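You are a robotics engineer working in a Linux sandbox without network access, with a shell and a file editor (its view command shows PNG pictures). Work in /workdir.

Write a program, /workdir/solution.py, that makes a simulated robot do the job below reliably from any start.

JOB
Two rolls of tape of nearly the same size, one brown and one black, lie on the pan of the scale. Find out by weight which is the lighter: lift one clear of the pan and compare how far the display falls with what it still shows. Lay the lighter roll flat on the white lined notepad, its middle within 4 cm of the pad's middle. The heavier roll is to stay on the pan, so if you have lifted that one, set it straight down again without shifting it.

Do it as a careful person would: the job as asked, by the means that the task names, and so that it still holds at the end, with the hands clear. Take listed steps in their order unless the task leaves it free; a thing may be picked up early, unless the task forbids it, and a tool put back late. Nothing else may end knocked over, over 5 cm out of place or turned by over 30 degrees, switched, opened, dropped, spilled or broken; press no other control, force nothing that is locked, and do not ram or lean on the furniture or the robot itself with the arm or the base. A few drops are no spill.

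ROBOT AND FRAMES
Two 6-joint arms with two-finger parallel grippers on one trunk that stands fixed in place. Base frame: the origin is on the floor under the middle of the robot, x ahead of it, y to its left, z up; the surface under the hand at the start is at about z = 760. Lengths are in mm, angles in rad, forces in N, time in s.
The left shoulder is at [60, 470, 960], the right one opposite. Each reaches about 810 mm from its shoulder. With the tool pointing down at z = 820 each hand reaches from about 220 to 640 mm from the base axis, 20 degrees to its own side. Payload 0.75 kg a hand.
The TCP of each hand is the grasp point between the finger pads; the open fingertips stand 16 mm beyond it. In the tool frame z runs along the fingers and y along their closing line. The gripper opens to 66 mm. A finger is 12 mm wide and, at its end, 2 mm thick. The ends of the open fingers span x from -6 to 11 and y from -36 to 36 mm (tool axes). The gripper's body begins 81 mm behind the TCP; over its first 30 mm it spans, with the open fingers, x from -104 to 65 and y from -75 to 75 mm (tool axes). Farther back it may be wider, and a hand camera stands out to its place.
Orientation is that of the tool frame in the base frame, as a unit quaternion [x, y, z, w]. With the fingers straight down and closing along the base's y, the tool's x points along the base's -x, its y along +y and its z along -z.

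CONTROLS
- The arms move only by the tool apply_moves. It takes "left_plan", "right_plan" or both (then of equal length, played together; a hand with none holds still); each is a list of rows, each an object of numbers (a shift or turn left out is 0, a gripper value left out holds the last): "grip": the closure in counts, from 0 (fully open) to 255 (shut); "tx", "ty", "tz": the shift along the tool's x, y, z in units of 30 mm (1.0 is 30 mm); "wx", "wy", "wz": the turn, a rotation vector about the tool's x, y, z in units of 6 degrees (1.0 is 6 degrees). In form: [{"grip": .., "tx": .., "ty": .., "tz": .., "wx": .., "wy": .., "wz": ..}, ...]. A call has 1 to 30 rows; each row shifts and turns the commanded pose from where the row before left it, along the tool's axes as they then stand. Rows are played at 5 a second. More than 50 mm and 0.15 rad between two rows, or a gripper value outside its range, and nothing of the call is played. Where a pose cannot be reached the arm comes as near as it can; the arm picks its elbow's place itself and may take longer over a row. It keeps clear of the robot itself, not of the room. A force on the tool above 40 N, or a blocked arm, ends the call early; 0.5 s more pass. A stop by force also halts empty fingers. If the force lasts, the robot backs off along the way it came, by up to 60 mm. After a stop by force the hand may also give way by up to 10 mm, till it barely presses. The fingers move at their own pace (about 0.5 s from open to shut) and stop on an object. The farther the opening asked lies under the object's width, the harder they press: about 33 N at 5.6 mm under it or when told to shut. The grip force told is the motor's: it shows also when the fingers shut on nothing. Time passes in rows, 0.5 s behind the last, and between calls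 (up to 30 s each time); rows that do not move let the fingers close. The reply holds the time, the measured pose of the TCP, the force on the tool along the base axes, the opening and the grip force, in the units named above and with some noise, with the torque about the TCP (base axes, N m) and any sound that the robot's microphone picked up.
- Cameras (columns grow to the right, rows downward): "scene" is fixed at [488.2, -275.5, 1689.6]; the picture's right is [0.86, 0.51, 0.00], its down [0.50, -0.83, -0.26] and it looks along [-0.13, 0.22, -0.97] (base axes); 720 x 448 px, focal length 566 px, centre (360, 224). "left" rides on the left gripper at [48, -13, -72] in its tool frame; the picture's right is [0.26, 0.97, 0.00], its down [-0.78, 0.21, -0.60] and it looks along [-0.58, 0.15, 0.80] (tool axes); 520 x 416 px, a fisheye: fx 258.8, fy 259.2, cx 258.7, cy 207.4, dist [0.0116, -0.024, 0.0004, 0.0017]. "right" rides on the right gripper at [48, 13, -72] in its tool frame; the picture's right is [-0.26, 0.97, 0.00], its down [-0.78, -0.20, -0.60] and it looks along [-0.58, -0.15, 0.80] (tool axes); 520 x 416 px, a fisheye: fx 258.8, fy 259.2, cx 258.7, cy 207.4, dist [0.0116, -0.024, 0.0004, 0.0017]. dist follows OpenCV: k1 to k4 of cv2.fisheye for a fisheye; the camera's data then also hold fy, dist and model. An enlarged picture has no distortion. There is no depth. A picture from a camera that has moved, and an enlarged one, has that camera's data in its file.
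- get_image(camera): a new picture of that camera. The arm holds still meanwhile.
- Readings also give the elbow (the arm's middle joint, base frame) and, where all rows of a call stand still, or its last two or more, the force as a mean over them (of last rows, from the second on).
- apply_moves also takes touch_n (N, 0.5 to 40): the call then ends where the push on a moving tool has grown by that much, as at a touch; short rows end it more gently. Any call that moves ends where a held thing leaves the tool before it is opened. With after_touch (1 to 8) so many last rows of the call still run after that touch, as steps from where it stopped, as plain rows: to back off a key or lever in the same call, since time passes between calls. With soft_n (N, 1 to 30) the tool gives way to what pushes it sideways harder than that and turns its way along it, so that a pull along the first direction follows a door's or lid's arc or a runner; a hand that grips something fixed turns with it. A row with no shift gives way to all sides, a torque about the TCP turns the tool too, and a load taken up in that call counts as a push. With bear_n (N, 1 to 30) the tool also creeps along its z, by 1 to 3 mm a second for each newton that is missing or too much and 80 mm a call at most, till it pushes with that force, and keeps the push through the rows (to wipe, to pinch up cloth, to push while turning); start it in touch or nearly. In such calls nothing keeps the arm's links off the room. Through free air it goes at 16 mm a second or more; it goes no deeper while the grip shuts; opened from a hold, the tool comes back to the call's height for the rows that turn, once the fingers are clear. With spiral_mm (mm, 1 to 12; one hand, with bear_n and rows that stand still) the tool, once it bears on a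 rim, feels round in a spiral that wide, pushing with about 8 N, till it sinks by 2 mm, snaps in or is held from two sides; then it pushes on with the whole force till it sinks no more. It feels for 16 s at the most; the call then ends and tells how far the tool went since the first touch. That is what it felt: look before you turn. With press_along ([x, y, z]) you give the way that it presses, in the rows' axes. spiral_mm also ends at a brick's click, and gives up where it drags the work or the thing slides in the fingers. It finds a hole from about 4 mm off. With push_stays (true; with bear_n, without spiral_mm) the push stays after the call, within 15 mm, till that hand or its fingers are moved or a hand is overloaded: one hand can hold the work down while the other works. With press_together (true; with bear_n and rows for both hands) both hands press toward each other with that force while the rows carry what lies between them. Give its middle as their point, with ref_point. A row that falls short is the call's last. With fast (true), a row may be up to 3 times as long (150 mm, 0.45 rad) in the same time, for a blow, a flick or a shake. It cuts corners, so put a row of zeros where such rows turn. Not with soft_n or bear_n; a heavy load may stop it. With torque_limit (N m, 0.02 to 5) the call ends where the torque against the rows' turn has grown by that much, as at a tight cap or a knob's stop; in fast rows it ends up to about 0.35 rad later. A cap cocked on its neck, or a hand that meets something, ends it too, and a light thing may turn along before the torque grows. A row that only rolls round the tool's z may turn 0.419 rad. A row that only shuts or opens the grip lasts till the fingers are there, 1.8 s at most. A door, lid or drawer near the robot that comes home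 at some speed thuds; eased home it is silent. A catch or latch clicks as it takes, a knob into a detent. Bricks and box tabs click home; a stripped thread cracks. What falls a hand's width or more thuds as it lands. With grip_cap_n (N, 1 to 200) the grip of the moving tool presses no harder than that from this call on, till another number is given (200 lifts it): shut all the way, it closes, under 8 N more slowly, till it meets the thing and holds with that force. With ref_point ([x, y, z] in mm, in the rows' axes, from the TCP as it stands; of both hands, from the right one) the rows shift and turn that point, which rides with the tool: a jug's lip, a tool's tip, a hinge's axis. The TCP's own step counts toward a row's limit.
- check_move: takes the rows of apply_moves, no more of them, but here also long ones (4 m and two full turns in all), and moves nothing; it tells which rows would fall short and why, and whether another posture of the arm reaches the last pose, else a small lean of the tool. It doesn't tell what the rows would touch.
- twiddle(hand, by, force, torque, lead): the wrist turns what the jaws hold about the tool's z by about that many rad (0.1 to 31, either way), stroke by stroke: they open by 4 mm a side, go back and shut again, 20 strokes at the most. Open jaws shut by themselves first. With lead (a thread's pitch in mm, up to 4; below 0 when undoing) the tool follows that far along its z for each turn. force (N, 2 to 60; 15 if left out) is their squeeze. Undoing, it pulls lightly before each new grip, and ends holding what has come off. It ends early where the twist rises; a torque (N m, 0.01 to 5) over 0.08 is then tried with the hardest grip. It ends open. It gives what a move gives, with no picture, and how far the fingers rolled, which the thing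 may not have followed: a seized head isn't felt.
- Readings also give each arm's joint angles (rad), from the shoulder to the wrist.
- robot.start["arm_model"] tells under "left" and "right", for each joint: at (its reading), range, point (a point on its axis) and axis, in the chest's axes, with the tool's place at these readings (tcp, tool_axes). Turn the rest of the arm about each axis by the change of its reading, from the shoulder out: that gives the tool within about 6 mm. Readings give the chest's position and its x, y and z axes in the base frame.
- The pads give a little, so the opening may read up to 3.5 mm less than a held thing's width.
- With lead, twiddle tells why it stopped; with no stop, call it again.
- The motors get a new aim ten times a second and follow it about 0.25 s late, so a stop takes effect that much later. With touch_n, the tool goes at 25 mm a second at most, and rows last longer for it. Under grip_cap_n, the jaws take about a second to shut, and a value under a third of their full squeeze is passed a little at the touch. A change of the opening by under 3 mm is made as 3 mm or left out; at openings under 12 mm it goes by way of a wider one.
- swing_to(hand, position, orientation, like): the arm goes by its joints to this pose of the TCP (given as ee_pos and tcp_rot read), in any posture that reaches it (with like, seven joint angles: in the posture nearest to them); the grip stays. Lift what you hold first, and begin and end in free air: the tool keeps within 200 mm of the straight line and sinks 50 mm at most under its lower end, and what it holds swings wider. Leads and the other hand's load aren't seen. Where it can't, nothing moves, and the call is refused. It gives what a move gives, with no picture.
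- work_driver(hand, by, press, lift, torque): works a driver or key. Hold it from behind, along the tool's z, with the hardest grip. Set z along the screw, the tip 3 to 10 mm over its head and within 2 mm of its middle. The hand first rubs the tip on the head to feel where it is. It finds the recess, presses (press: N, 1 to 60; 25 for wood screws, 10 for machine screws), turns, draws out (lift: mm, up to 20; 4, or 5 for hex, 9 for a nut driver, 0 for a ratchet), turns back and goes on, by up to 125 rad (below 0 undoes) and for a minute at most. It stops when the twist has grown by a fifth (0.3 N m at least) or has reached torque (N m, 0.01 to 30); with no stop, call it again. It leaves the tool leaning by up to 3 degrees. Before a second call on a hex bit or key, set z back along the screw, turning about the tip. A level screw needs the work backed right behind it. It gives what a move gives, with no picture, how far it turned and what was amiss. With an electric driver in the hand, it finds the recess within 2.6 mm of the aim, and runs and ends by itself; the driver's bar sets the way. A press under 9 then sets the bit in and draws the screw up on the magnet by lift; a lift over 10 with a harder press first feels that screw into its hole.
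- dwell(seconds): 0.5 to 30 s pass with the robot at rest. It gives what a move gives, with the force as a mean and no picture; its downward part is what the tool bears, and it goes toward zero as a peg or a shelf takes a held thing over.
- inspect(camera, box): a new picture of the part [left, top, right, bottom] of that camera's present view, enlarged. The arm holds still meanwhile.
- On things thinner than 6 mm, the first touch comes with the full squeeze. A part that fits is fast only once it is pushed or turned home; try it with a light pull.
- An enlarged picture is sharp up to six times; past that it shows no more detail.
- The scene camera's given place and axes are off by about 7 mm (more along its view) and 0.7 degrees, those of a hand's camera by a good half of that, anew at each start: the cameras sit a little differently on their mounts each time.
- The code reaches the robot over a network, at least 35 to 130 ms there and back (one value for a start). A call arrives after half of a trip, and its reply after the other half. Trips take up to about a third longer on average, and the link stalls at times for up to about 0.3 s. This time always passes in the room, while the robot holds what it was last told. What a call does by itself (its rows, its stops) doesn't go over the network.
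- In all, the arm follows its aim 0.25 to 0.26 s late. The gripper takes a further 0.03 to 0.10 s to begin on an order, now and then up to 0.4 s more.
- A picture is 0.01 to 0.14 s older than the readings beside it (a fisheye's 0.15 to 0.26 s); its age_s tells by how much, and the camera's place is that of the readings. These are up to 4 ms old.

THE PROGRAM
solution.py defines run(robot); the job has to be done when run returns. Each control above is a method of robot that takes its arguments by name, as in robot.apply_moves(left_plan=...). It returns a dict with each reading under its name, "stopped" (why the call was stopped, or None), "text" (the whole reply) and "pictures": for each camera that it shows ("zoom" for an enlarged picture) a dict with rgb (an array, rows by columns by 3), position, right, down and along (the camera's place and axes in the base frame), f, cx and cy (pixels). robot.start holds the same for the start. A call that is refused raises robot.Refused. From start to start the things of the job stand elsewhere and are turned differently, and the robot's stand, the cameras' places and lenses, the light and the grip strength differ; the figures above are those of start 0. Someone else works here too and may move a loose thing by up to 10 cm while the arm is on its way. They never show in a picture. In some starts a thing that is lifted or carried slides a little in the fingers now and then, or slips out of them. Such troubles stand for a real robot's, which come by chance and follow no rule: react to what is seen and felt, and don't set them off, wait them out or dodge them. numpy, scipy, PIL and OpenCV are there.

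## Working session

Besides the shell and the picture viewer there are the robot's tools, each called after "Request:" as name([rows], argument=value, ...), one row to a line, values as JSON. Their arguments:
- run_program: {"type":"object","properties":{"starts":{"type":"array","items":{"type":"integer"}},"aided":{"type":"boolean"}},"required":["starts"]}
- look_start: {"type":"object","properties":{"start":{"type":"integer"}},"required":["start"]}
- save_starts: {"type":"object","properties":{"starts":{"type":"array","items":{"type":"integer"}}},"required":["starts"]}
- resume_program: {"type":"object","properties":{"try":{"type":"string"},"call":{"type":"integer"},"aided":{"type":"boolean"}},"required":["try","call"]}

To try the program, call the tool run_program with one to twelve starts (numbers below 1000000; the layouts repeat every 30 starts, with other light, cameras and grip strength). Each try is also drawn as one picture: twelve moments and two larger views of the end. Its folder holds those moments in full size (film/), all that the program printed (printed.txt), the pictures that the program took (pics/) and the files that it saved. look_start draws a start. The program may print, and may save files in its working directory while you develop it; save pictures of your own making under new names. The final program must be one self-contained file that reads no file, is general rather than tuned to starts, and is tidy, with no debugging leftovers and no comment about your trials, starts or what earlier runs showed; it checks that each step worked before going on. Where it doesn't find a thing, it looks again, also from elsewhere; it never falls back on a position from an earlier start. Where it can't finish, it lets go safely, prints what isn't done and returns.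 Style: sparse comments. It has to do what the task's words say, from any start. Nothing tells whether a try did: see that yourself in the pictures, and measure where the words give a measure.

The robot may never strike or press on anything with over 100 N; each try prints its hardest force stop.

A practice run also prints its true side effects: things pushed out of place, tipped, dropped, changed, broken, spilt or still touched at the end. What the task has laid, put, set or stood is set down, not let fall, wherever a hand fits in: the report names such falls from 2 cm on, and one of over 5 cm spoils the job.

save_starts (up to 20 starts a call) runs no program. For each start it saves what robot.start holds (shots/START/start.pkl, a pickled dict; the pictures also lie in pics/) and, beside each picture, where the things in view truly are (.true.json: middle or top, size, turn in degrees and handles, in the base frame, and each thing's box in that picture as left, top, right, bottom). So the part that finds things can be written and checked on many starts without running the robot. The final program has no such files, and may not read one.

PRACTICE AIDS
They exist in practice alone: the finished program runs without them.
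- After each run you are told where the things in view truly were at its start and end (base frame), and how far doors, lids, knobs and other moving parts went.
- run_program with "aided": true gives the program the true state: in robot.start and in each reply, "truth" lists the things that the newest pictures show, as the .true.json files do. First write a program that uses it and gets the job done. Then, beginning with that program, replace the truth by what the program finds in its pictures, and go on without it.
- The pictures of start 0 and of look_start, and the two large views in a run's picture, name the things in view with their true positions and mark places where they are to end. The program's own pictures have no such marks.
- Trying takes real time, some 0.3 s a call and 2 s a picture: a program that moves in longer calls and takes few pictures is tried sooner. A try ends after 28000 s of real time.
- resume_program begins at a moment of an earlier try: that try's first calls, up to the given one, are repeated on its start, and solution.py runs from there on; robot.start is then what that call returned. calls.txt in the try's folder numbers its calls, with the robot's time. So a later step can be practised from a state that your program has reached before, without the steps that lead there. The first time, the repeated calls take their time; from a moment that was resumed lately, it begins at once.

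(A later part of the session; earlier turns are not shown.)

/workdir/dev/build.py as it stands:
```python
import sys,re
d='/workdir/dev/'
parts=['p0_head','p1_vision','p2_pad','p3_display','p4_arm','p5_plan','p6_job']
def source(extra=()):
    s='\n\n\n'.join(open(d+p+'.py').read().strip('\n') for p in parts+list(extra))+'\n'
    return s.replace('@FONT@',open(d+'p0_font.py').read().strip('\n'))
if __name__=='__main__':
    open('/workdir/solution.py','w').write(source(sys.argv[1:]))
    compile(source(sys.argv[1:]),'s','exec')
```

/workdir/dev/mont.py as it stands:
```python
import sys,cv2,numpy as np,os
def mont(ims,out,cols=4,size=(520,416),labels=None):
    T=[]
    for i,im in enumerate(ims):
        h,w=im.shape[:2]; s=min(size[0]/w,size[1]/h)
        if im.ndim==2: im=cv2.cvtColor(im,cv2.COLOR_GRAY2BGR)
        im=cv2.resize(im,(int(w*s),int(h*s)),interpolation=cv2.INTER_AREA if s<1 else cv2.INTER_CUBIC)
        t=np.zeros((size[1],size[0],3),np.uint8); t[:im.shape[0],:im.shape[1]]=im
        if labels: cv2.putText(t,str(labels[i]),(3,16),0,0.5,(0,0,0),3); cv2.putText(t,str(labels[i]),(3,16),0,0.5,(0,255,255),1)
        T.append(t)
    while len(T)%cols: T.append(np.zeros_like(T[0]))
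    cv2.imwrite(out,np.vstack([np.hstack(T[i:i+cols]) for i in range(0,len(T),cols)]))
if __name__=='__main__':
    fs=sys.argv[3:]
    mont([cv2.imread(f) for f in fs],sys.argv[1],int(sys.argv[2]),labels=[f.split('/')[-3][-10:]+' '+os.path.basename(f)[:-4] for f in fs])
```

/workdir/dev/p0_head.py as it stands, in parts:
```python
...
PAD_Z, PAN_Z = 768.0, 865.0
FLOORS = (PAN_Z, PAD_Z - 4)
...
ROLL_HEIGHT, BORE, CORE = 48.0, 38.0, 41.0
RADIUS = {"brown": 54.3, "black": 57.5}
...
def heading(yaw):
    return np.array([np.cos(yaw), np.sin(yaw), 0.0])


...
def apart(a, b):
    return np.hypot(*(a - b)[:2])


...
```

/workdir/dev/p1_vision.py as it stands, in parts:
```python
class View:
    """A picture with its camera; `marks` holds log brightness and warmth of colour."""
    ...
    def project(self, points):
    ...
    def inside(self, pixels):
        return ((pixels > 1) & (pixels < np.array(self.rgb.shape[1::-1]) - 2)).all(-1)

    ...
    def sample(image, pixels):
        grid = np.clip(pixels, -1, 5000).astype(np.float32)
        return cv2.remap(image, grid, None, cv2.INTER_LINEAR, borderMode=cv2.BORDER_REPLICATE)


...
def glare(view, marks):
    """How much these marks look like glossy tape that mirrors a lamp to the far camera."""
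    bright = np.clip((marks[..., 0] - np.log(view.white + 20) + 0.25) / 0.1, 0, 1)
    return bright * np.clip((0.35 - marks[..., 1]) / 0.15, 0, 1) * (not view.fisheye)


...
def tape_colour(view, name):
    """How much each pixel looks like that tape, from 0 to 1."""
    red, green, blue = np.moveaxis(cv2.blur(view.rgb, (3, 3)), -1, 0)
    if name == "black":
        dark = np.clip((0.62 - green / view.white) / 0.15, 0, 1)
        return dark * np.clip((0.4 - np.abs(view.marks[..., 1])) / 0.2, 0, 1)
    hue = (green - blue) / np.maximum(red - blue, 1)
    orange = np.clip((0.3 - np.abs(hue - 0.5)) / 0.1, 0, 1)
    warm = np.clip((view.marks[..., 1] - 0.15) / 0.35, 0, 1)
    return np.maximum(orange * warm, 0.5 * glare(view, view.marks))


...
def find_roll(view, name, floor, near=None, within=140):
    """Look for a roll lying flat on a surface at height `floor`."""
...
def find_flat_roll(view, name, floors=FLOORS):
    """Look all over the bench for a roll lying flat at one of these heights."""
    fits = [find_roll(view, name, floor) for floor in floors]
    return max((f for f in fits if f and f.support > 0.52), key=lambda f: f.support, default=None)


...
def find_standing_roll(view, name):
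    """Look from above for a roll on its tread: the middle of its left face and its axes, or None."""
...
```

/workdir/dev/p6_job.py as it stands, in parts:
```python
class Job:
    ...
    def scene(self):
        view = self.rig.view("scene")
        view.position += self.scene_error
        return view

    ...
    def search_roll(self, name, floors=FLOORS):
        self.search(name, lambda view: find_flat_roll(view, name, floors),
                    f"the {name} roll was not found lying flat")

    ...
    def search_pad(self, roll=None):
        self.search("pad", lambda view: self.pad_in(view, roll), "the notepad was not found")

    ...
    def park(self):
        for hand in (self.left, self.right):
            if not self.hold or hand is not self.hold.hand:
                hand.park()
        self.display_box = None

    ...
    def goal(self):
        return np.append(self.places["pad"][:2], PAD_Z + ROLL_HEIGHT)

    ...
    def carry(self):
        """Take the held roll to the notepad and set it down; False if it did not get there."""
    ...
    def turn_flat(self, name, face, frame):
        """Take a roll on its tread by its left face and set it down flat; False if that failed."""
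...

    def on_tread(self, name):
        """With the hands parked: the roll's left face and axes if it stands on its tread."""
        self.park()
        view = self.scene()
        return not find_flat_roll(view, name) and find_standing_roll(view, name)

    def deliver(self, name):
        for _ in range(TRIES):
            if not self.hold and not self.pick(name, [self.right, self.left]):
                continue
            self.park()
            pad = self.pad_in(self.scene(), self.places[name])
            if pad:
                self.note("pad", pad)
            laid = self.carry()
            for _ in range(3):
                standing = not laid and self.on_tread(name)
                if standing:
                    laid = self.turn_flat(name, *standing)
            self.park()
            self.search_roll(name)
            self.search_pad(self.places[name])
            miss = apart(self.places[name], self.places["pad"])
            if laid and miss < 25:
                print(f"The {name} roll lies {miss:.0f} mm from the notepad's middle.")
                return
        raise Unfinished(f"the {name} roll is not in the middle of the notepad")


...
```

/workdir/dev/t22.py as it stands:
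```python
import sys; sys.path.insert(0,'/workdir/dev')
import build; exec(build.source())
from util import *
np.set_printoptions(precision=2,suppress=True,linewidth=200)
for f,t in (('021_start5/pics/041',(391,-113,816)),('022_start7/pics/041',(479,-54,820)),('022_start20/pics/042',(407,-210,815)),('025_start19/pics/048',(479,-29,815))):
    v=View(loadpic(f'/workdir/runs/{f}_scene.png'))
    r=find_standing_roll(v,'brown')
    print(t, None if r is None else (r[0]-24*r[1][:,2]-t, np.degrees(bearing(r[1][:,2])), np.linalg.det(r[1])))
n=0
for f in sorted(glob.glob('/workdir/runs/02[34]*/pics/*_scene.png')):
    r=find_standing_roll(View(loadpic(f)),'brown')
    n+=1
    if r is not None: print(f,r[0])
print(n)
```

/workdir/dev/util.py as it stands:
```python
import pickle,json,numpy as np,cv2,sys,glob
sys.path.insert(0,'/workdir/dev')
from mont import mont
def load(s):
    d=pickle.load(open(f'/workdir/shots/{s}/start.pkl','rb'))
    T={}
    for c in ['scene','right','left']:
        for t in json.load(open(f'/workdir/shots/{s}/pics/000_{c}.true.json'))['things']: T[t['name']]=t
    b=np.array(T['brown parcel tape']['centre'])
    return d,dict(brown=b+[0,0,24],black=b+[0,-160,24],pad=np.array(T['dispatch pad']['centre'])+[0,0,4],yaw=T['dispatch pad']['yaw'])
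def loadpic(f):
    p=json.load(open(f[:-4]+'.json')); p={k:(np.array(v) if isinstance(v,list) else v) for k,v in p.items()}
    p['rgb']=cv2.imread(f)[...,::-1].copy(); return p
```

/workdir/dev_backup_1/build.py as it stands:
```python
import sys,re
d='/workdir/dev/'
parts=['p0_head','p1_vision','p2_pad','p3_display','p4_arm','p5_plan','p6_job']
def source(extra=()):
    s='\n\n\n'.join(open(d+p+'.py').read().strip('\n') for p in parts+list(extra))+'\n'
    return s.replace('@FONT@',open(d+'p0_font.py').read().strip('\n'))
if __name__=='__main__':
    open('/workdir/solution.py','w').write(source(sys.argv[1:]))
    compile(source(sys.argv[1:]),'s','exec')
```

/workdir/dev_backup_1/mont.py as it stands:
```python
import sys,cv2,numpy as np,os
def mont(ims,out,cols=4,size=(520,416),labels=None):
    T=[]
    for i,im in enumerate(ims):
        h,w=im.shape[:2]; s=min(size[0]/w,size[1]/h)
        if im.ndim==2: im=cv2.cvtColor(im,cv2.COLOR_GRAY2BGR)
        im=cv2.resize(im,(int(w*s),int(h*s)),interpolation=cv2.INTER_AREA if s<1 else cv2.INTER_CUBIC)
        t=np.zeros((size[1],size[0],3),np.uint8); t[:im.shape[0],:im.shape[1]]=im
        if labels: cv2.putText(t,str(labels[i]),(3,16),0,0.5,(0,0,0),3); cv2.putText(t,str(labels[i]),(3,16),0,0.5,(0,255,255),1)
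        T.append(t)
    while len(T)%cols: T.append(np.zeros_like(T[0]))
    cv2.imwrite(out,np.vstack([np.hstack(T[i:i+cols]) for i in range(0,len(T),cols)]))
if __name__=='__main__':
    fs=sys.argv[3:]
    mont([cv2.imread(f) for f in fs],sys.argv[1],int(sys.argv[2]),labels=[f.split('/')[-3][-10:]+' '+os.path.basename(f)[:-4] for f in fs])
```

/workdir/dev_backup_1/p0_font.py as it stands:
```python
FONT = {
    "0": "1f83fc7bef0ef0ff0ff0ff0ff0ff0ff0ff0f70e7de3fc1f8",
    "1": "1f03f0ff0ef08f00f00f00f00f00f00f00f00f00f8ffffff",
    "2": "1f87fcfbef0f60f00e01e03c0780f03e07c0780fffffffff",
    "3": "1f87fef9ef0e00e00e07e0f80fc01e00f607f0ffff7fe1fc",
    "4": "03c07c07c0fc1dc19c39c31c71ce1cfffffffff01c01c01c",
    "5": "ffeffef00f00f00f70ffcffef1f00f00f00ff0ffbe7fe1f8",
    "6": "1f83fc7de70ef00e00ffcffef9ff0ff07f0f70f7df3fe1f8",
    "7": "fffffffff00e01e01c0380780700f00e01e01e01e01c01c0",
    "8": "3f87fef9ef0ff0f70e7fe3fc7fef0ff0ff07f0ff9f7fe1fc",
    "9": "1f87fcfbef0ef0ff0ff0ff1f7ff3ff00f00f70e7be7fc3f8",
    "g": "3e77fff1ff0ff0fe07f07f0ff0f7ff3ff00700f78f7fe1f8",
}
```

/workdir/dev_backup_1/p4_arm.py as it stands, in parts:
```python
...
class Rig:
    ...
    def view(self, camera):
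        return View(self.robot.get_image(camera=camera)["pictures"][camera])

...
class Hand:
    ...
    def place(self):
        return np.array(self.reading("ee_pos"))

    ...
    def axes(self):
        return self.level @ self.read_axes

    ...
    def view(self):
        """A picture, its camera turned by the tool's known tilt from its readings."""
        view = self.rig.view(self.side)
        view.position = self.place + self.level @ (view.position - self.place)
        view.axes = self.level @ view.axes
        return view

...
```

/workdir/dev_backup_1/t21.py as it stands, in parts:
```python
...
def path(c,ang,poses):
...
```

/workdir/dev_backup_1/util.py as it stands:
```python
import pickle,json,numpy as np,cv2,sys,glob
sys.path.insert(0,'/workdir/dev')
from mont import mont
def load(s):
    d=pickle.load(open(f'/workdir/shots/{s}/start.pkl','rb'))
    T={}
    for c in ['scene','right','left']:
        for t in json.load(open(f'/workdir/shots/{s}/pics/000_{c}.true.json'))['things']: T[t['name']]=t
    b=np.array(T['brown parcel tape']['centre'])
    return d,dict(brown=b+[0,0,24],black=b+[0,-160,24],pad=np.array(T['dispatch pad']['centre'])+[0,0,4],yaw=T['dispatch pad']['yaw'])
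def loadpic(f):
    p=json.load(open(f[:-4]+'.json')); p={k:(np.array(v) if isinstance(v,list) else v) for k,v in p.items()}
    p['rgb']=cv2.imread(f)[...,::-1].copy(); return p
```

Request:
run_program(starts=[0,2,5,7,13,17,20,24], aided=true)

```text
start 0: the program ran to its end; ended at 147 s after 87 calls; force stops 0; side effects: spare tape tipped; picture: runs/027_start0/film.png
truly, at the start (base frame, mm): brown parcel tape middle [540.0, -203.0, 889.0], turned -90.0 degrees; dispatch pad middle [411.0, -22.0, 764.0], turned -89.0 degrees; parcel scale tare button middle [396.0, -343.0, 824.0], slid to -0.0 (shut 0.0, open 2.0); duct tape middle [540.0, -363.0, 889.0], turned -90.0 degrees; parcel scale middle [540.0, -283.0, 970.0], turned -90.0 degrees; amber parcel tape middle [368.0, 279.0, 782.0], turned -90.0 degrees; shipping label middle [555.0, 65.0, 761.0], its own corners [[514.0, 2.0, 761.0], [590.0, -2.0, 761.0], [596.0, 128.0, 761.0], [520.0, 132.0, 761.0]], 100% lying open; mat grip pack middle [513.0, 251.0, 776.0], turned -93.0 degrees; mat grip pack middle [511.0, 296.0, 776.0], turned -93.0 degrees; black divider board middle [522.0, 347.0, 835.0], turned -112.0 degrees
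truly, at the end (base frame, mm): brown parcel tape middle [1125.0, -54.0, 815.0], turned -179.0 degrees; dispatch pad middle [411.0, -22.0, 764.0], turned -89.0 degrees; yellow parcel tape middle [386.0, 384.0, 784.0], turned -90.0 degrees; parcel scale tare button middle [396.0, -343.0, 824.0], slid to -0.0 (shut 0.0, open 2.0); white ballpoint pen middle [433.0, 441.0, 766.0], turned -93.0 degrees; duct tape middle [540.0, -363.0, 889.0], turned -90.0 degrees; black divider board middle [522.0, 347.0, 835.0], turned -112.0 degrees; amber parcel tape middle [368.0, 279.0, 782.0], turned -90.0 degrees; mat grip pack middle [521.0, 340.0, 776.0], turned -93.0 degrees; mat grip pack middle [517.0, 340.0, 768.0], turned -93.0 degrees
truly, parts that move: parcel scale tare button slides from 0 (shut) to 2 (open) mm: -0 at the start, -0 to -0 on the way, -0 at the end; top drawer unit drawer slides from 0 (shut) to 455 (open) mm: 0 at the start, 0 to 0 on the way, 0 at the end
The brown roll weighs 200 g and the black roll 240 g.
Not done: the brown roll was not found lying flat.

start 2: the program ran to its end; ended at 103 s after 79 calls; force stops 0; side effects: spare tape tipped; picture: runs/027_start2/film.png
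truly, at the start (base frame, mm): brown parcel tape middle [490.0, -321.0, 889.0], turned -90.0 degrees; dispatch pad middle [440.0, -38.0, 764.0], turned 79.0 degrees; black divider board middle [472.0, 397.0, 835.0], turned -112.0 degrees; duct tape middle [490.0, -481.0, 889.0], turned -90.0 degrees; parcel scale middle [490.0, -401.0, 970.0], turned -90.0 degrees; parcel scale tare button middle [346.0, -461.0, 824.0], slid to -0.0 (shut 0.0, open 2.0); yellow parcel tape middle [336.0, 434.0, 784.0], turned -90.0 degrees; mat grip pack middle [470.0, 434.0, 776.0], turned -93.0 degrees; white ballpoint pen middle [383.0, 491.0, 766.0], turned -93.0 degrees; mat grip pack middle [471.0, 390.0, 776.0], turned -93.0 degrees; black grip box middle [497.0, 367.0, 797.0], turned -93.0 degrees; mat grip pack middle [461.0, 346.0, 776.0], turned -93.0 degrees; amber parcel tape middle [318.0, 329.0, 782.0], turned -90.0 degrees; white ballpoint pen middle [533.0, 472.0, 766.0], turned -91.0 degrees; mat grip pack middle [469.0, 345.0, 768.0], turned -93.0 degrees; mat grip pack middle [463.0, 301.0, 776.0], turned -93.0 degrees
truly, at the end (base frame, mm): brown parcel tape middle [440.0, -26.0, 792.0], turned 97.0 degrees; dispatch pad middle [440.0, -38.0, 764.0], turned 79.0 degrees; parcel scale tare button middle [346.0, -461.0, 824.0], slid to -0.0 (shut 0.0, open 2.0); duct tape middle [490.0, -481.0, 889.0], turned -90.0 degrees; yellow parcel tape middle [336.0, 434.0, 784.0], turned -90.0 degrees; white ballpoint pen middle [383.0, 491.0, 766.0], turned -93.0 degrees; black divider board middle [472.0, 397.0, 835.0], turned -112.0 degrees; parcel scale middle [490.0, -401.0, 970.0], turned -90.0 degrees; amber parcel tape middle [318.0, 329.0, 782.0], turned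 -90.0 degrees; mat grip pack middle [461.0, 346.0, 776.0], turned -93.0 degrees; black grip box middle [497.0, 367.0, 797.0], turned -93.0 degrees; mat grip pack middle [469.0, 345.0, 768.0], turned -93.0 degrees; mat grip pack middle [463.0, 301.0, 776.0], turned -93.0 degrees
truly, parts that move: parcel scale tare button slides from 0 (shut) to 2 (open) mm: -0 at the start, -0 to -0 on the way, -0 at the end; stapler arm turns from 0 (shut) to 9 (open) degrees: -0 at the start, -0 to -0 on the way, -0 at the end
The brown roll weighs 200 g and the black roll 240 g.
The brown roll lies 12 mm from the notepad's middle.
The black roll lies on the pan.

start 5: the program ran to its end; ended at 92 s after 69 calls; force stops 0; side effects: spare tape tipped; picture: runs/027_start5/film.png
truly, at the start (base frame, mm): brown parcel tape middle [490.0, -215.0, 889.0], turned -90.0 degrees; dispatch pad middle [340.0, -15.0, 764.0], turned 140.0 degrees; parcel scale tare button middle [346.0, -355.0, 824.0], slid to -0.0 (shut 0.0, open 2.0); duct tape middle [490.0, -375.0, 889.0], turned -90.0 degrees; amber parcel tape middle [318.0, 279.0, 782.0], turned -90.0 degrees; shipping label middle [505.0, 65.0, 761.0], its own corners [[464.0, 2.0, 761.0], [540.0, -2.0, 761.0], [546.0, 128.0, 761.0], [470.0, 132.0, 761.0]], 100% lying open; parcel scale middle [490.0, -295.0, 970.0], turned -90.0 degrees; mat grip pack middle [463.0, 251.0, 776.0], turned -93.0 degrees; mat grip pack middle [459.0, 251.0, 768.0], turned -93.0 degrees; mat grip pack middle [461.0, 296.0, 776.0], turned -93.0 degrees; black divider board middle [472.0, 347.0, 835.0], turned -111.0 degrees; mat grip pack middle [469.0, 295.0, 768.0], turned -93.0 degrees; yellow parcel tape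 middle [336.0, 384.0, 784.0], turned -90.0 degrees; black grip box middle [497.0, 317.0, 797.0], turned -93.0 degrees
truly, at the end (base frame, mm): brown parcel tape middle [340.0, -20.0, 792.0], turned 51.0 degrees; dispatch pad middle [339.0, -14.0, 764.0], turned 141.0 degrees; parcel scale tare button middle [346.0, -355.0, 824.0], slid to -0.0 (shut 0.0, open 2.0); yellow parcel tape middle [336.0, 384.0, 784.0], turned -90.0 degrees; duct tape middle [490.0, -375.0, 889.0], turned -90.0 degrees; black divider board middle [472.0, 347.0, 835.0], turned -111.0 degrees; amber parcel tape middle [318.0, 279.0, 782.0], turned -90.0 degrees; mat grip pack middle [471.0, 340.0, 776.0], turned -93.0 degrees; mat grip pack middle [467.0, 340.0, 768.0], turned -93.0 degrees; parcel scale middle [490.0, -295.0, 970.0], turned -90.0 degrees; mat grip pack middle [461.0, 296.0, 776.0], turned -93.0 degrees; black grip box middle [497.0, 317.0, 797.0], turned -93.0 degrees; mat grip pack middle [469.0, 295.0, 768.0], turned -93.0 degrees
truly, parts that move: parcel scale tare button slides from 0 (shut) to 2 (open) mm: -0 at the start, -0 to -0 on the way, -0 at the end
The brown roll weighs 200 g and the black roll 240 g.
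The brown roll lies 6 mm from the notepad's middle.
The black roll lies on the pan.

start 7: the program ran to its end; ended at 93 s after 60 calls; force stops 0; side effects: spare tape tipped; spare tape was dropped, not set down; picture: runs/027_start7/film.png
truly, at the start (base frame, mm): brown parcel tape middle [590.0, -167.0, 889.0], turned -90.0 degrees; dispatch pad middle [429.0, 20.0, 764.0], turned 19.0 degrees; parcel scale tare button middle [446.0, -307.0, 824.0], slid to -0.0 (shut 0.0, open 2.0); duct tape middle [590.0, -327.0, 889.0], turned -90.0 degrees; parcel scale middle [590.0, -247.0, 970.0], turned -90.0 degrees; amber parcel tape middle [418.0, 329.0, 782.0], turned -90.0 degrees
truly, at the end (base frame, mm): brown parcel tape middle [477.0, -35.0, 822.0], turned 135.0 degrees; dispatch pad middle [429.0, 20.0, 764.0], turned 19.0 degrees; yellow parcel tape middle [436.0, 434.0, 784.0], turned -90.0 degrees; white ballpoint pen middle [482.0, 491.0, 766.0], turned -93.0 degrees; parcel scale tare button middle [446.0, -307.0, 824.0], slid to -0.0 (shut 0.0, open 2.0); amber parcel tape middle [418.0, 329.0, 782.0], turned -90.0 degrees; black divider board middle [572.0, 397.0, 835.0], turned -111.0 degrees; duct tape middle [590.0, -327.0, 889.0], turned -90.0 degrees; mat grip pack middle [571.0, 390.0, 776.0], turned -93.0 degrees
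truly, parts that move: parcel scale tare button slides from 0 (shut) to 2 (open) mm: -0 at the start, -0 to -0 on the way, -0 at the end; top drawer unit drawer slides from 0 (shut) to 455 (open) mm: 0 at the start, 0 to 0 on the way, 0 at the end
The brown roll weighs 200 g and the black roll 240 g.
Not done: the brown roll was not found lying flat.

start 13: the program ran to its end; ended at 78 s after 62 calls; force stops 0; side effects: spare tape tipped; picture: runs/027_start13/film.png
truly, at the start (base frame, mm): brown parcel tape middle [440.0, -69.0, 889.0], turned -90.0 degrees; dispatch pad middle [310.0, 141.0, 764.0], turned -90.0 degrees; black divider board middle [422.0, 397.0, 835.0], turned -112.0 degrees; mat grip pack middle [413.0, 301.0, 776.0], turned -93.0 degrees; duct tape middle [440.0, -229.0, 889.0], turned -90.0 degrees; mat grip pack middle [409.0, 301.0, 768.0], turned -93.0 degrees; parcel scale tare button middle [296.0, -209.0, 824.0], slid to -0.0 (shut 0.0, open 2.0); amber parcel tape middle [268.0, 329.0, 782.0], turned -90.0 degrees; mat grip pack middle [411.0, 346.0, 776.0], turned -93.0 degrees; parcel scale middle [440.0, -149.0, 970.0], turned -90.0 degrees; mat grip pack middle [419.0, 345.0, 768.0], turned -93.0 degrees; black grip box middle [447.0, 367.0, 797.0], turned -93.0 degrees; shipping label middle [455.0, 115.0, 761.0], its own corners [[414.0, 52.0, 761.0], [490.0, 48.0, 761.0], [496.0, 178.0, 761.0], [420.0, 182.0, 761.0]], 100% lying open; mat grip pack middle [421.0, 390.0, 776.0], turned -93.0 degrees; mat grip pack middle [417.0, 390.0, 768.0], turned -93.0 degrees; orange crayon marker middle [509.0, 356.0, 774.0], turned 177.0 degrees
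truly, at the end (base frame, mm): brown parcel tape middle [307.0, 157.0, 792.0], turned 23.0 degrees; dispatch pad middle [310.0, 141.0, 764.0], turned -90.0 degrees; black divider board middle [422.0, 397.0, 835.0], turned -112.0 degrees; amber parcel tape middle [268.0, 329.0, 782.0], turned -90.0 degrees; black grip box middle [447.0, 367.0, 797.0], turned -93.0 degrees; mat grip pack middle [419.0, 345.0, 768.0], turned -93.0 degrees; mat grip pack middle [413.0, 301.0, 776.0], turned -93.0 degrees; duct tape middle [440.0, -229.0, 889.0], turned -90.0 degrees; mat grip pack middle [409.0, 301.0, 768.0], turned -93.0 degrees; orange crayon marker middle [509.0, 356.0, 774.0], turned 177.0 degrees; parcel scale tare button middle [296.0, -209.0, 824.0], slid to -0.0 (shut 0.0, open 2.0)
truly, parts that move: parcel scale tare button slides from 0 (shut) to 2 (open) mm: -0 at the start, -0 to -0 on the way, -0 at the end
The brown roll weighs 200 g and the black roll 240 g.
The brown roll lies 16 mm from the notepad's middle.
The black roll lies on the pan.

start 17: the program ran to its end; ended at 96 s after 75 calls; force stops 0; side effects: spare tape tipped; picture: runs/027_start17/film.png
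truly, at the start (base frame, mm): brown parcel tape middle [540.0, -123.0, 889.0], turned -90.0 degrees; dispatch pad middle [410.0, 87.0, 764.0], turned -90.0 degrees; amber parcel tape middle [368.0, 329.0, 782.0], turned -90.0 degrees; shipping label middle [555.0, 115.0, 761.0], its own corners [[514.0, 52.0, 761.0], [590.0, 48.0, 761.0], [596.0, 178.0, 761.0], [520.0, 182.0, 761.0]], 100% lying open; mat grip pack middle [513.0, 301.0, 776.0], turned -93.0 degrees; yellow parcel tape middle [386.0, 434.0, 784.0], turned -90.0 degrees; mat grip pack middle [511.0, 346.0, 776.0], turned -93.0 degrees; black divider board middle [522.0, 397.0, 835.0], turned -112.0 degrees
truly, at the end (base frame, mm): brown parcel tape middle [402.0, 79.0, 792.0], turned 61.0 degrees; dispatch pad middle [401.0, 83.0, 764.0], turned -88.0 degrees; black divider board middle [522.0, 399.0, 835.0], turned -111.0 degrees; amber parcel tape middle [368.0, 329.0, 782.0], turned -90.0 degrees; parcel scale tare button middle [396.0, -263.0, 824.0], slid to -0.0 (shut 0.0, open 2.0); mat grip pack middle [521.0, 392.0, 776.0], turned -93.0 degrees; duct tape middle [540.0, -283.0, 889.0], turned -90.0 degrees; mat grip pack middle [511.0, 348.0, 776.0], turned -93.0 degrees; black grip box middle [547.0, 370.0, 797.0], turned -93.0 degrees; mat grip pack middle [519.0, 348.0, 768.0], turned -93.0 degrees
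truly, parts that move: parcel scale tare button slides from 0 (shut) to 2 (open) mm: -0 at the start, -0 to -0 on the way, -0 at the end; top drawer unit drawer slides from 0 (shut) to 455 (open) mm: 0 at the start, 0 to 0 on the way, 0 at the end
The brown roll weighs 200 g and the black roll 240 g.
The brown roll lies 5 mm from the notepad's middle.
The black roll lies on the pan.

start 20: the program ran to its end; ended at 99 s after 77 calls; force stops 0; side effects: spare tape tipped; picture: runs/027_start20/film.png
truly, at the start (base frame, mm): brown parcel tape middle [490.0, -377.0, 889.0], turned -90.0 degrees; dispatch pad middle [326.0, -98.0, 764.0], turned -113.0 degrees; black divider board middle [472.0, 397.0, 835.0], turned -112.0 degrees; parcel scale tare button middle [346.0, -517.0, 824.0], slid to -0.0 (shut 0.0, open 2.0); duct tape middle [490.0, -537.0, 889.0], turned -90.0 degrees; yellow parcel tape middle [336.0, 434.0, 784.0], turned -90.0 degrees; parcel scale middle [490.0, -457.0, 970.0], turned -90.0 degrees; mat grip pack middle [470.0, 434.0, 776.0], turned -93.0 degrees; white ballpoint pen middle [383.0, 491.0, 766.0], turned -93.0 degrees; mat grip pack middle [471.0, 390.0, 776.0], turned -93.0 degrees; mat grip pack middle [467.0, 390.0, 768.0], turned -93.0 degrees; black grip box middle [497.0, 367.0, 797.0], turned -93.0 degrees; mat grip pack middle [461.0, 346.0, 776.0], turned -93.0 degrees; amber parcel tape middle [318.0, 329.0, 782.0], turned -90.0 degrees; mat grip pack middle [469.0, 345.0, 768.0], turned -93.0 degrees; white ballpoint pen middle [533.0, 472.0, 766.0], turned -91.0 degrees
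truly, at the end (base frame, mm): brown parcel tape middle [331.0, -99.0, 792.0], turned 76.0 degrees; dispatch pad middle [327.0, -96.0, 764.0], turned -113.0 degrees; parcel scale tare button middle [346.0, -517.0, 824.0], slid to -0.0 (shut 0.0, open 2.0); duct tape middle [490.0, -537.0, 889.0], turned -90.0 degrees; yellow parcel tape middle [336.0, 434.0, 784.0], turned -90.0 degrees; parcel scale middle [490.0, -457.0, 970.0], turned -90.0 degrees; black divider board middle [472.0, 397.0, 835.0], turned -112.0 degrees; amber parcel tape middle [318.0, 329.0, 782.0], turned -90.0 degrees; mat grip pack middle [471.0, 390.0, 776.0], turned -93.0 degrees; mat grip pack middle [467.0, 390.0, 768.0], turned -93.0 degrees; mat grip pack middle [461.0, 346.0, 776.0], turned -93.0 degrees; black grip box middle [497.0, 367.0, 797.0], turned -93.0 degrees; mat grip pack middle [469.0, 345.0, 768.0], turned -93.0 degrees; mat grip pack middle [463.0, 301.0, 776.0], turned -93.0 degrees
truly, parts that move: parcel scale tare button slides from 0 (shut) to 2 (open) mm: -0 at the start, -0 to -0 on the way, -0 at the end; stapler arm turns from 0 (shut) to 9 (open) degrees: -0 at the start, -0 to -0 on the way, -0 at the end
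The brown roll weighs 200 g and the black roll 240 g.
The brown roll lies 5 mm from the notepad's middle.
The black roll lies on the pan.

start 24: the program ran to its end; ended at 65 s after 45 calls; force stops 0; side effects: none; picture: runs/027_start24/film.png
truly, at the start (base frame, mm): brown parcel tape middle [440.0, -158.0, 889.0], turned -90.0 degrees; dispatch pad middle [256.0, 60.0, 764.0], turned -170.0 degrees; duct tape middle [440.0, -318.0, 889.0], turned -90.0 degrees; parcel scale tare button middle [296.0, -298.0, 824.0], slid to -0.0 (shut 0.0, open 2.0); parcel scale middle [440.0, -238.0, 970.0], turned -90.0 degrees; shipping label middle [455.0, 115.0, 761.0], its own corners [[414.0, 52.0, 761.0], [490.0, 48.0, 761.0], [496.0, 178.0, 761.0], [420.0, 182.0, 761.0]], 100% lying open; amber parcel tape middle [268.0, 329.0, 782.0], turned -90.0 degrees; mat grip pack middle [413.0, 301.0, 776.0], turned -93.0 degrees; mat grip pack middle [411.0, 346.0, 776.0], turned -93.0 degrees; black divider board middle [422.0, 397.0, 835.0], turned -111.0 degrees; mat grip pack middle [419.0, 345.0, 768.0], turned -93.0 degrees; black grip box middle [447.0, 367.0, 797.0], turned -93.0 degrees; mat grip pack middle [421.0, 390.0, 776.0], turned -93.0 degrees; yellow parcel tape middle [286.0, 434.0, 784.0], turned -90.0 degrees; mat grip pack middle [417.0, 390.0, 768.0], turned -93.0 degrees
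truly, at the end (base frame, mm): brown parcel tape middle [259.0, 65.0, 792.0], turned -23.0 degrees; dispatch pad middle [256.0, 60.0, 764.0], turned -170.0 degrees; yellow parcel tape middle [286.0, 434.0, 784.0], turned -90.0 degrees; white ballpoint pen middle [332.0, 491.0, 766.0], turned -93.0 degrees; black divider board middle [422.0, 397.0, 835.0], turned -111.0 degrees; duct tape middle [440.0, -318.0, 889.0], turned -90.0 degrees; parcel scale tare button middle [296.0, -298.0, 824.0], slid to -0.0 (shut 0.0, open 2.0); mat grip pack middle [421.0, 390.0, 776.0], turned -93.0 degrees; amber parcel tape middle [268.0, 329.0, 782.0], turned -90.0 degrees; black grip box middle [447.0, 367.0, 797.0], turned -93.0 degrees; mat grip pack middle [411.0, 346.0, 776.0], turned -93.0 degrees; mat grip pack middle [419.0, 345.0, 768.0], turned -93.0 degrees; mat grip pack middle [413.0, 301.0, 776.0], turned -93.0 degrees; orange crayon marker middle [509.0, 356.0, 774.0], turned 177.0 degrees; parcel scale middle [440.0, -238.0, 970.0], turned -90.0 degrees; small white box middle [577.0, 443.0, 774.0], turned -94.0 degrees
truly, parts that move: parcel scale tare button slides from 0 (shut) to 2 (open) mm: -0 at the start, -0 to -0 on the way, -0 at the end
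The brown roll weighs 200 g and the black roll 240 g.
The brown roll lies 6 mm from the notepad's middle.
The black roll lies on the pan.
```

```bash
cd /workdir && for s in 0 2 5 7 13 17 20 24; do echo "== $s"; sed -n '/INJECT/,$p' runs/027_start$s/log.txt | grep -E "INJECT|on_tread|turn_flat|^take|^pick|^set_down \[|hand brown|^search_pad" | sed 's/duc\[[^]]*\]0//; s/dis\[[^]]*\]0//' | tr -d '\n' | cut -c1-1100; echo; done
```

```text
== 0
INJECT slip 0.4981273408239701set_down [] bro[1125, -54, 815]90  on_tread ['brown'] bro[1125, -54, 815]90  on_tread ['brown'] bro[1125, -54, 815]90  on_tread ['brown'] bro[1125, -54, 815]90    find_roll hand brown None  find_roll hand brown (array([374.2, 301.3, 796.8]), 0.43, array([-0.3,  0.5]))  find_roll hand brown None  find_roll hand brown None  find_roll hand brown None  find_roll hand brown None  find_roll hand brown None  find_roll hand brown None  find_roll hand brown None  find_roll hand brown (array([383.4, 321.3, 780.3]), 0.53, array([2.3, 1. ]))search_pad [] bro[1125, -54, 815]90  pick ['brown'] bro[1125, -54, 815]90    find_roll hand brown None  find_roll hand brown None  find_roll hand brown None  find_roll hand brown None  find_roll hand brown None  find_roll hand brown None  find_roll hand brown None  find_roll hand brown None  find_roll hand brown (array([383.6, 321.3, 779. ]), 0.51, array([2.2, 1.3]))  find_roll hand brown None  find_roll hand brown None  find_roll hand brown None  find_roll hand brown None

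== 2
INJECT slip 0.31934731934731936set_down [] bro[547, -115, 788]175  on_tread ['brown'] bro[547, -115, 788]175  on_tread -> Falseon_tread ['brown'] bro[547, -115, 788]175  on_tread -> Falseon_tread ['brown'] bro[547, -115, 788]175  on_tread -> Falsesearch_pad [] bro[547, -115, 788]175  pick ['brown'] bro[547, -115, 788]175    find_roll hand brown (array([ 555.5, -119.9,  802.5]), 0.68, array([0.1, 4.3]))  find_roll hand brown (array([ 557.4, -116.6,  801.8]), 0.64, array([-0.1,  4.5]))take [] bro[547, -115, 788]175  take -> Truepick -> True  find_held_roll hand brown (array([ 560.1, -113. ,  850.2]), 0.35, array([ 1. , -2.6]))set_down [] bro[442, -35, 844]171  search_pad [] bro[440, -26, 792]180  

== 5
INJECT slip 0.45528455284552843set_down [] bro[413, -62, 789]175  on_tread ['brown'] bro[413, -62, 789]175  on_tread -> Falseon_tread ['brown'] bro[413, -62, 789]175  on_tread -> Falseon_tread ['brown'] bro[413, -62, 789]175  on_tread -> Falsesearch_pad [] bro[413, -62, 789]175  pick ['brown'] bro[413, -62, 789]175    find_roll hand brown (array([412.7, -65.3, 811.4]), 0.71, array([2.3, 3.6]))  find_roll hand brown (array([413.5, -64.2, 815. ]), 0.64, array([2.3, 3.7]))take [] bro[413, -62, 789]175  take -> Truepick -> True  find_held_roll hand brown (array([409.2, -58.2, 949.4]), 0.42, array([0.9, 2. ]))set_down [] bro[339, -19, 926]177  search_pad [] bro[340, -20, 792]180  

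== 7
INJECT slip 0.5232974910394265set_down [] bro[477, -35, 822]90  on_tread ['brown'] bro[477, -35, 822]90  on_tread -> (array([496.5, -16.5, 815.3]), array([[ 0.7, -0. ,  0.7],turn_flat ['brown'] bro[477, -35, 822]90  turn_flat -> Falseon_tread ['brown'] bro[477, -35, 822]90  on_tread -> (array([496.5, -16.5, 815.3]), array([[ 0.7, -0. ,  0.7],turn_flat ['brown'] bro[477, -35, 822]90  turn_flat -> Falseon_tread ['brown'] bro[477, -35, 822]90  on_tread -> (array([496.5, -16.5, 815.3]), array([[ 0.7, -0. ,  0.7],turn_flat ['brown'] bro[477, -35, 822]90  turn_flat -> False  find_roll hand brown None  find_roll hand brown None  find_roll hand brown None  find_roll hand brown None  find_roll hand brown None  find_roll hand brown None  find_roll hand brown None  find_roll hand brown None  find_roll hand brown None  find_roll hand brown None  find_roll hand brown None  find_roll hand brown None  find_roll hand brown None  find_roll hand brown None

== 13
INJECT slip 0.4715447154471545set_down [] bro[368, 141, 792]180  on_tread ['brown'] bro[368, 141, 792]180  on_tread -> Falseon_tread ['brown'] bro[368, 141, 792]180  on_tread -> Falseon_tread ['brown'] bro[368, 141, 792]180  on_tread -> Falsesearch_pad [] bro[368, 141, 792]180  pick ['brown'] bro[368, 141, 792]180    find_roll hand brown (array([369. , 131.2, 817.9]), 0.61, array([-3.1, -0.3]))  find_roll hand brown (array([368.8, 127. , 815.8]), 0.54, array([-1.6,  0.6]))take [] bro[368, 141, 792]180  take -> Truepick -> True  find_held_roll hand brown (array([363.8, 131.2, 849.1]), 0.34, array([-2.4, -0.5]))set_down [] bro[308, 158, 821]178  search_pad [] bro[307, 157, 792]180  

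== 17
INJECT slip 0.4717261904761905set_down [] bro[535, 172, 784]180  on_tread ['brown'] bro[535, 172, 784]180  on_tread -> Falseon_tread ['brown'] bro[535, 172, 784]180  on_tread -> Falseon_tread ['brown'] bro[535, 172, 784]180  on_tread -> Falsesearch_pad [] bro[535, 172, 784]180  pick ['brown'] bro[535, 172, 784]180    find_roll hand brown (array([527.3, 174.9, 805.7]), 0.64, array([-1.6,  0.7]))  find_roll hand brown (array([531. , 176.4, 805.5]), 0.64, array([-1.3,  0.3]))take [] bro[535, 172, 784]180  take -> Truepick -> True  find_held_roll hand brown (array([527.8, 179.1, 850.4]), 0.3, array([-2. , -1.9]))set_down [] bro[399, 83, 831]179  search_pad [] bro[402, 79, 792]180  

== 20
INJECT slip 0.42886178861788626set_down [] bro[472, -101, 784]180  on_tread ['brown'] bro[472, -101, 784]180  on_tread -> Falseon_tread ['brown'] bro[472, -101, 784]180  on_tread -> Falseon_tread ['brown'] bro[472, -101, 784]180  on_tread -> Falsesearch_pad [] bro[472, -101, 784]180  pick ['brown'] bro[472, -101, 784]180    find_roll hand brown (array([ 471.7, -107.4,  802.3]), 0.71, array([-1. , -0.1]))  find_roll hand brown (array([ 473.7, -102.6,  805. ]), 0.63, array([-1.1, -0.1]))take [] bro[472, -101, 784]180  take -> Truepick -> True  find_held_roll hand brown (array([ 471.8, -105.7,  837.8]), 0.25, array([-2.2, -0.2]))set_down [] bro[332, -100, 832]177  search_pad [] bro[331, -99, 792]180  

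== 24
INJECT slip 0.46636085626911317set_down [] bro[263, 57, 879]13  search_pad [] bro[259, 65, 792]0  
```

```bash
cd /workdir && cat > dev/t23.py <<'E'
import sys; sys.path.insert(0,'/workdir/dev')
import build; exec(build.source())
from util import *
from multiprocessing import Pool
np.set_printoptions(precision=1,suppress=True,linewidth=200)
def share(view,name,s):
    colour=tape_colour(view,name).astype(np.float32)
    ring=np.array([heading(a) for a in np.arange(32)*np.pi/16])@s.axes.T
    px=view.project(s.place+ring*(CORE+RADIUS[name])/2)
    rgb=view.sample(view.rgb,px[None])[0][view.inside(px)]
    hue=(rgb[:,1]-rgb[:,2])/np.maximum(rgb[:,0]-rgb[:,2],1)
    return round(float((view.sample(colour,px[None])[0]*view.inside(px)).mean()),2), np.round(np.percentile(hue,[20,50,80]),2).tolist()
def one(f):
    v=View(loadpic(f)); out=[]
    for fl in FLOORS:
        r=find_roll(v,'brown',fl)
        if r: out.append((f,r.place,round(r.support,2),*share(v,'brown',r)))
    return out
if __name__=='__main__':
    fs=[f for d in ('027_start0','027_start7','025_start19','021_start5','022_start7','022_start20') for f in sorted(glob.glob(f'/workdir/runs/{d}/pics/*.png')) if 'zoom' not in f and int(f.split('/')[-1][:3])>38]
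    print(len(fs))
    with Pool(8) as p:
        for o in p.map(one,fs):
            for r in o: print(r[0][14:],*r[1:])
        fs=sorted(glob.glob('/workdir/shots/*/pics/000_*.png'))
        R=[r for o in p.map(one,fs) for r in o]
    for cam in('scene','left','right'):
        good=[];bad=[]
        for r in R:
            if cam in r[0]:
                T=load(int(r[0].split('/')[3]))[1]
                (good if apart(r[1],T['brown'])<40 else bad).append(r)
        print(cam,len(good),'support',np.percentile([r[2] for r in good],[0,5,50]).round(2).tolist(),'share',np.percentile([r[3] for r in good],[0,5,50]).round(2).tolist(),'bad',[(r[0][15:],r[1],r[2],r[3]) for r in bad])
E
python3 dev/t23.py
```

```text
71
027_start0/pics/055_right.png [373.3 306.1 803.7] 0.41 0.31 [0.34, 0.83, 0.87]
027_start0/pics/071_right.png [382.3 328.1 785.8] 0.54 0.49 [0.64, 0.75, 0.81]
027_start0/pics/096_right.png [382.9 329.2 783.9] 0.52 0.49 [0.62, 0.76, 0.81]
025_start19/pics/066_right.png [ 681.  -390.6  822.8] 0.43 0.32 [0.51, 0.55, 0.57]
scene 40 support [0.53, 0.58, 0.86] share [0.49, 0.59, 1.0] bad [('20/pics/000_scene.png', array([ 522.8, -410.7,  813.4]), 0.47, 0.9), ('23/pics/000_scene.png', array([503. , -15.8, 812.1]), 0.46, 0.81), ('24/pics/000_scene.png', array([ 496.1, -175.9,  812.3]), 0.42, 0.93), ('29/pics/000_scene.png', array([ 466. , -390.5,  813.3]), 0.47, 0.95), ('31/pics/000_scene.png', array([ 599.3, -383.2,  813.6]), 0.41, 0.9), ('38/pics/000_scene.png', array([ 480.3, -244. ,  813.3]), 0.45, 0.93)]Traceback (most recent call last):
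  File "/workdir/dev/t23.py", line 33, in <module>
    print(cam,len(good),'support',np.percentile([r[2] for r in good],[0,5,50]).round(2).tolist(),'share',np.percentile([r[3] for r in good],[0,5,50]).round(2).tolist(),'bad',[(r[0][15:],r[1],r[2],r[3]) for r in bad])
                                  ~~~~~~~~~~~~~^^^^^^^^^^^^^^^^^^^^^^^^^^^^^^^
    return _quantile_unchecked(
        a, q, axis, out, overwrite_input, method, keepdims, weights)
    return _ureduce(a,
                    func=_quantile_ureduce_func,
    ...<5 lines>...
                    overwrite_input=overwrite_input,
                    method=method)
    r = func(a, **kwargs)
    result = _quantile(arr,
                       quantiles=q,
    ...<2 lines>...
                       out=out,
                       weights=wgt)
    slices_having_nans = np.isnan(arr[-1, ...])
                                  ~~~^^^^^^^^^
IndexError: index -1 is out of bounds for axis 0 with size 0
```

```bash
cd /workdir && cat > dev/t24.py <<'E'
import sys; sys.path.insert(0,'/workdir/dev')
import build; exec(build.source())
from util import *
from multiprocessing import Pool
def hue(view,place,axes,r):
    ring=np.array([heading(a) for a in np.arange(32)*np.pi/16])@axes.T
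    px=view.project(place+ring*r); ins=view.inside(px)
    if ins.sum()<12: return None
    rgb=view.sample(view.rgb,px[None])[0][ins]
    w=view.sample(view.marks,px[None])[0][ins][:,1]
    h=(rgb[:,1]-rgb[:,2])/np.maximum(rgb[:,0]-rgb[:,2],1)
    return float(((h>0.68)&(w>0.3)).mean()), float(np.median(h[w>0.3])) if (w>0.3).sum()>5 else np.nan
def one(f):
    v=View(loadpic(f))
    r=find_flat_roll(v,'brown')
    return (f,r and hue(v,r.place,r.axes,47.6))
def amber(f):
    T={t['name']:t for t in json.load(open(f[:-4]+'.true.json'))['things']}
    if 'amber parcel tape' not in T: return None
    v=View(loadpic(f)); return hue(v,np.array(T['amber parcel tape']['centre'])+(0,0,23),np.eye(3),46)
if __name__=='__main__':
    fs=[f for f in sorted(glob.glob('/workdir/runs/0[012][34569]_*/pics/*.png')) if f.endswith(('right.png','scene.png'))][::3]
    print(len(fs))
    with Pool(8) as p:
        R=[r for r in p.map(one,fs) if r[1]]
        for cam in('right','scene'):
            A=np.array([r[1] for r in R if cam in r[0]]); print(cam,len(A),np.nanpercentile(A,[0,50,95,99,100],axis=0).T.round(2).tolist())
        for cam in('left','scene'):
            A=np.array([r for r in p.map(amber,glob.glob(f'/workdir/shots/*/pics/000_{cam}.png')) if r]); print('amber',cam,len(A),np.nanpercentile(A,[0,5,50,100],axis=0).T.round(2).tolist())
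E
python3 dev/t24.py
```

```text
283
right 83 [[0.0, 0.0, 0.0, 0.0, 0.0], [0.47, 0.52, 0.55, 0.56, 0.57]]
scene 141 [[0.0, 0.0, 0.0, 0.0, 0.0], [0.46, 0.52, 0.54, 0.54, 0.56]]
amber left 39 [[0.06, 0.1, 0.3, 1.0], [-0.09, 0.13, 0.82, 0.95]]
amber scene 37 [[0.0, 0.11, 0.34, 1.0], [-0.14, -0.12, 0.8, 0.87]]
```

```bash
cd /workdir && cat > dev/t25.py <<'E'
import sys; sys.path.insert(0,'/workdir/dev')
import build; exec(build.source())
from util import *
from multiprocessing import Pool
new=tape_colour
def old(view,name):
    red, green, blue = np.moveaxis(cv2.blur(view.rgb, (3, 3)), -1, 0)
    hue = (green - blue) / np.maximum(red - blue, 1)
    orange = np.clip((0.3 - np.abs(hue - 0.5)) / 0.1, 0, 1)
    warm = np.clip((view.marks[..., 1] - 0.15) / 0.35, 0, 1)
    return np.maximum(orange * warm, 0.5 * glare(view, view.marks))
def one(f):
    global tape_colour
    v=View(loadpic(f)); o=[]
    for tape_colour in (old,new):
        r=find_flat_roll(v,'brown'); r=r or find_roll(v,'brown',PAN_Z); o.append(r)
    return f,*o
if __name__=='__main__':
    fs=[f for f in sorted(glob.glob('/workdir/runs/02[3-7]_*/pics/*.png')) if 'zoom' not in f]+glob.glob('/workdir/shots/*/pics/000_scene.png')
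    with Pool(8) as p: R=p.map(one,fs)
    print(len(R),sum(bool(r[1]) for r in R))
    for f,a,b in R:
        if bool(a)!=bool(b) or a and apart(a.place,b.place)>4: print(f[9:],a and (a.place.round(),round(a.support,2)),b and (b.place.round(),round(b.support,2)))
E
sed -i 's/orange = np.clip((0.3 - np.abs(hue - 0.5)) \/ 0.1, 0, 1)/orange = np.clip((0.21 - np.abs(hue - 0.5)) \/ 0.08, 0, 1)/' dev/p1_vision.py && python3 dev/t25.py; python3 dev/t22.py | head -4
```

```text
641 472
runs/023_start1030/pics/000_left.png (array([312., 344., 786.]), 0.58) None
runs/025_start1030/pics/000_left.png (array([312., 344., 786.]), 0.58) None
runs/027_start0/pics/071_right.png (array([382., 328., 786.]), 0.54) None
(391, -113, 816) (array([ 3.76,  6.91, -0.7 ]), np.float64(97.124999616576), np.float64(1.0))
(479, -54, 820) (array([-5.51,  6.53, -4.7 ]), np.float64(108.43494882292201), np.float64(1.0000000000000002))
(407, -210, 815) (array([ 10. , -10. ,   0.3]), np.float64(90.0), np.float64(1.0))
(479, -29, 815) (array([2. , 1. , 0.3]), np.float64(90.0), np.float64(1.0))
```

```bash
cd /workdir && python3 - <<'E'
p='/workdir/dev/p6_job.py'
s=open(p).read()
old=s[s.index("    def on_tread("):s.index("    def deliver(")]
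new='''    def recover(self, name):
        """Turn a lost roll flat if it stands on its tread; True if it was set down so."""
        for _ in range(3):
            self.park()
            view = self.scene()
            standing = not find_flat_roll(view, name) and find_standing_roll(view, name)
            if not standing:
                break
            if self.turn_flat(name, *standing):
                return True
        return False

'''
s=s.replace(old,new)
s=s.replace('''            laid = self.carry()
            for _ in range(3):
                standing = not laid and self.on_tread(name)
                if standing:
                    laid = self.turn_flat(name, *standing)
''','''            laid = self.carry() or self.recover(name)
''')
open(p,'w').write(s)
E
cat > dev/injT.py <<'E'
def run(robot):
    job = Job(robot)
    job.park(); job.scene()
    job.search_roll('black', [PAN_Z])
    job.places['scale'] = job.places['black'] * (1, 1, 0) + (0, 80, 0)
    job.search_pad()
    job.places['brown'] = job.goal()
    print(job.recover('brown'))
    job.park()
E
python3 dev/build.py dbg injT
for d in 021_start5 022_start7 022_start20; do echo $d; grep -n "get_image" runs/$d/calls.txt | tr '\n' ' ' | cut -c1-520; echo; grep -A9 INJECT runs/$d/log.txt | grep -o "^  t[0-9.]*"| tr '\n' ' '; done
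```

```text
021_start5
1:1 0.1 s get_image 2:2 0.5 s get_image 3:3 0.9 s get_image 5:5 5.6 s get_image 11:11 10.9 s get_image 13:13 12.8 s get_image 27:27 29.9 s get_image 34:34 45.3 s get_image 35:35 45.9 s get_image 37:37 50.0 s get_image 40:40 58.0 s get_image 43:43 64.7 s get_image 46:46 71.6 s get_image 49:49 80.0 s get_image 52:52 85.9 s get_image 55:55 90.7 s get_image 

  t38.0   t39.2   t40.4   t45.2 022_start7
1:1 0.1 s get_image 2:2 0.4 s get_image 3:3 0.8 s get_image 5:5 5.2 s get_image 11:11 10.7 s get_image 13:13 12.3 s get_image 27:27 28.6 s get_image 34:34 43.9 s get_image 35:35 44.5 s get_image 37:37 48.8 s get_image 40:40 57.1 s get_image 43:43 63.8 s get_image 46:46 70.4 s get_image 49:49 78.9 s get_image 52:52 84.8 s get_image 55:55 89.7 s get_image 

  t36.5   t37.7   t38.8   t43.8 022_start20
1:1 0.1 s get_image 2:2 0.5 s get_image 3:3 0.8 s get_image 5:5 6.0 s get_image 11:11 11.4 s get_image 13:13 13.0 s get_image 27:27 30.5 s get_image 34:34 46.7 s get_image 35:35 47.3 s get_image 37:37 51.0 s get_image 40:40 59.1 s get_image 43:43 66.2 s get_image 46:46 73.2 s get_image 49:49 81.5 s get_image 52:52 87.5 s get_image 55:55 92.2 s get_image 

  t40.0   t41.1   t42.4   t46.6 
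```

Request:
resume_program(try="021_start5", call=33, aided=true)

```text
start 5: the program ran to its end; ended at 107 s after 35 calls; force stops 0; side effects: none; picture: runs/028_start5/film.png
truly, at the start (base frame, mm): brown parcel tape middle [490.0, -215.0, 889.0], turned -90.0 degrees; dispatch pad middle [340.0, -15.0, 764.0], turned 140.0 degrees; parcel scale tare button middle [346.0, -355.0, 824.0], slid to -0.0 (shut 0.0, open 2.0); duct tape middle [490.0, -375.0, 889.0], turned -90.0 degrees; amber parcel tape middle [318.0, 279.0, 782.0], turned -90.0 degrees; shipping label middle [505.0, 65.0, 761.0], its own corners [[464.0, 2.0, 761.0], [540.0, -2.0, 761.0], [546.0, 128.0, 761.0], [470.0, 132.0, 761.0]], 100% lying open; parcel scale middle [490.0, -295.0, 970.0], turned -90.0 degrees; mat grip pack middle [463.0, 251.0, 776.0], turned -93.0 degrees; mat grip pack middle [459.0, 251.0, 768.0], turned -93.0 degrees; mat grip pack middle [461.0, 296.0, 776.0], turned -93.0 degrees; black divider board middle [472.0, 347.0, 835.0], turned -111.0 degrees; mat grip pack middle [469.0, 295.0, 768.0], turned -93.0 degrees; yellow parcel tape middle [336.0, 384.0, 784.0], turned -90.0 degrees; black grip box middle [497.0, 317.0, 797.0], turned -93.0 degrees
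truly, at the end (base frame, mm): brown parcel tape middle [341.0, -8.0, 792.0], turned 151.0 degrees; dispatch pad middle [340.0, -15.0, 764.0], turned 140.0 degrees; parcel scale tare button middle [346.0, -355.0, 824.0], slid to -0.0 (shut 0.0, open 2.0); duct tape middle [490.0, -375.0, 889.0], turned -90.0 degrees; yellow parcel tape middle [336.0, 384.0, 784.0], turned -90.0 degrees; black divider board middle [472.0, 347.0, 835.0], turned -111.0 degrees; amber parcel tape middle [318.0, 279.0, 782.0], turned -90.0 degrees; mat grip pack middle [471.0, 340.0, 776.0], turned -93.0 degrees; mat grip pack middle [467.0, 340.0, 768.0], turned -93.0 degrees; parcel scale middle [490.0, -295.0, 970.0], turned -90.0 degrees; mat grip pack middle [461.0, 296.0, 776.0], turned -93.0 degrees; black grip box middle [497.0, 317.0, 797.0], turned -93.0 degrees; mat grip pack middle [469.0, 295.0, 768.0], turned -93.0 degrees; grey doormat middle [568.0, 757.0, 775.0], its own corners [[184.0, 1051.0, 730.0], [180.0, 533.0, 731.0], [963.0, 476.0, 778.0], [979.0, 961.0, 778.0]], 100% lying open
truly, parts that move: parcel scale tare button slides from 0 (shut) to 2 (open) mm: -0 at the start, -0 to -0 on the way, -0 at the end
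True
```

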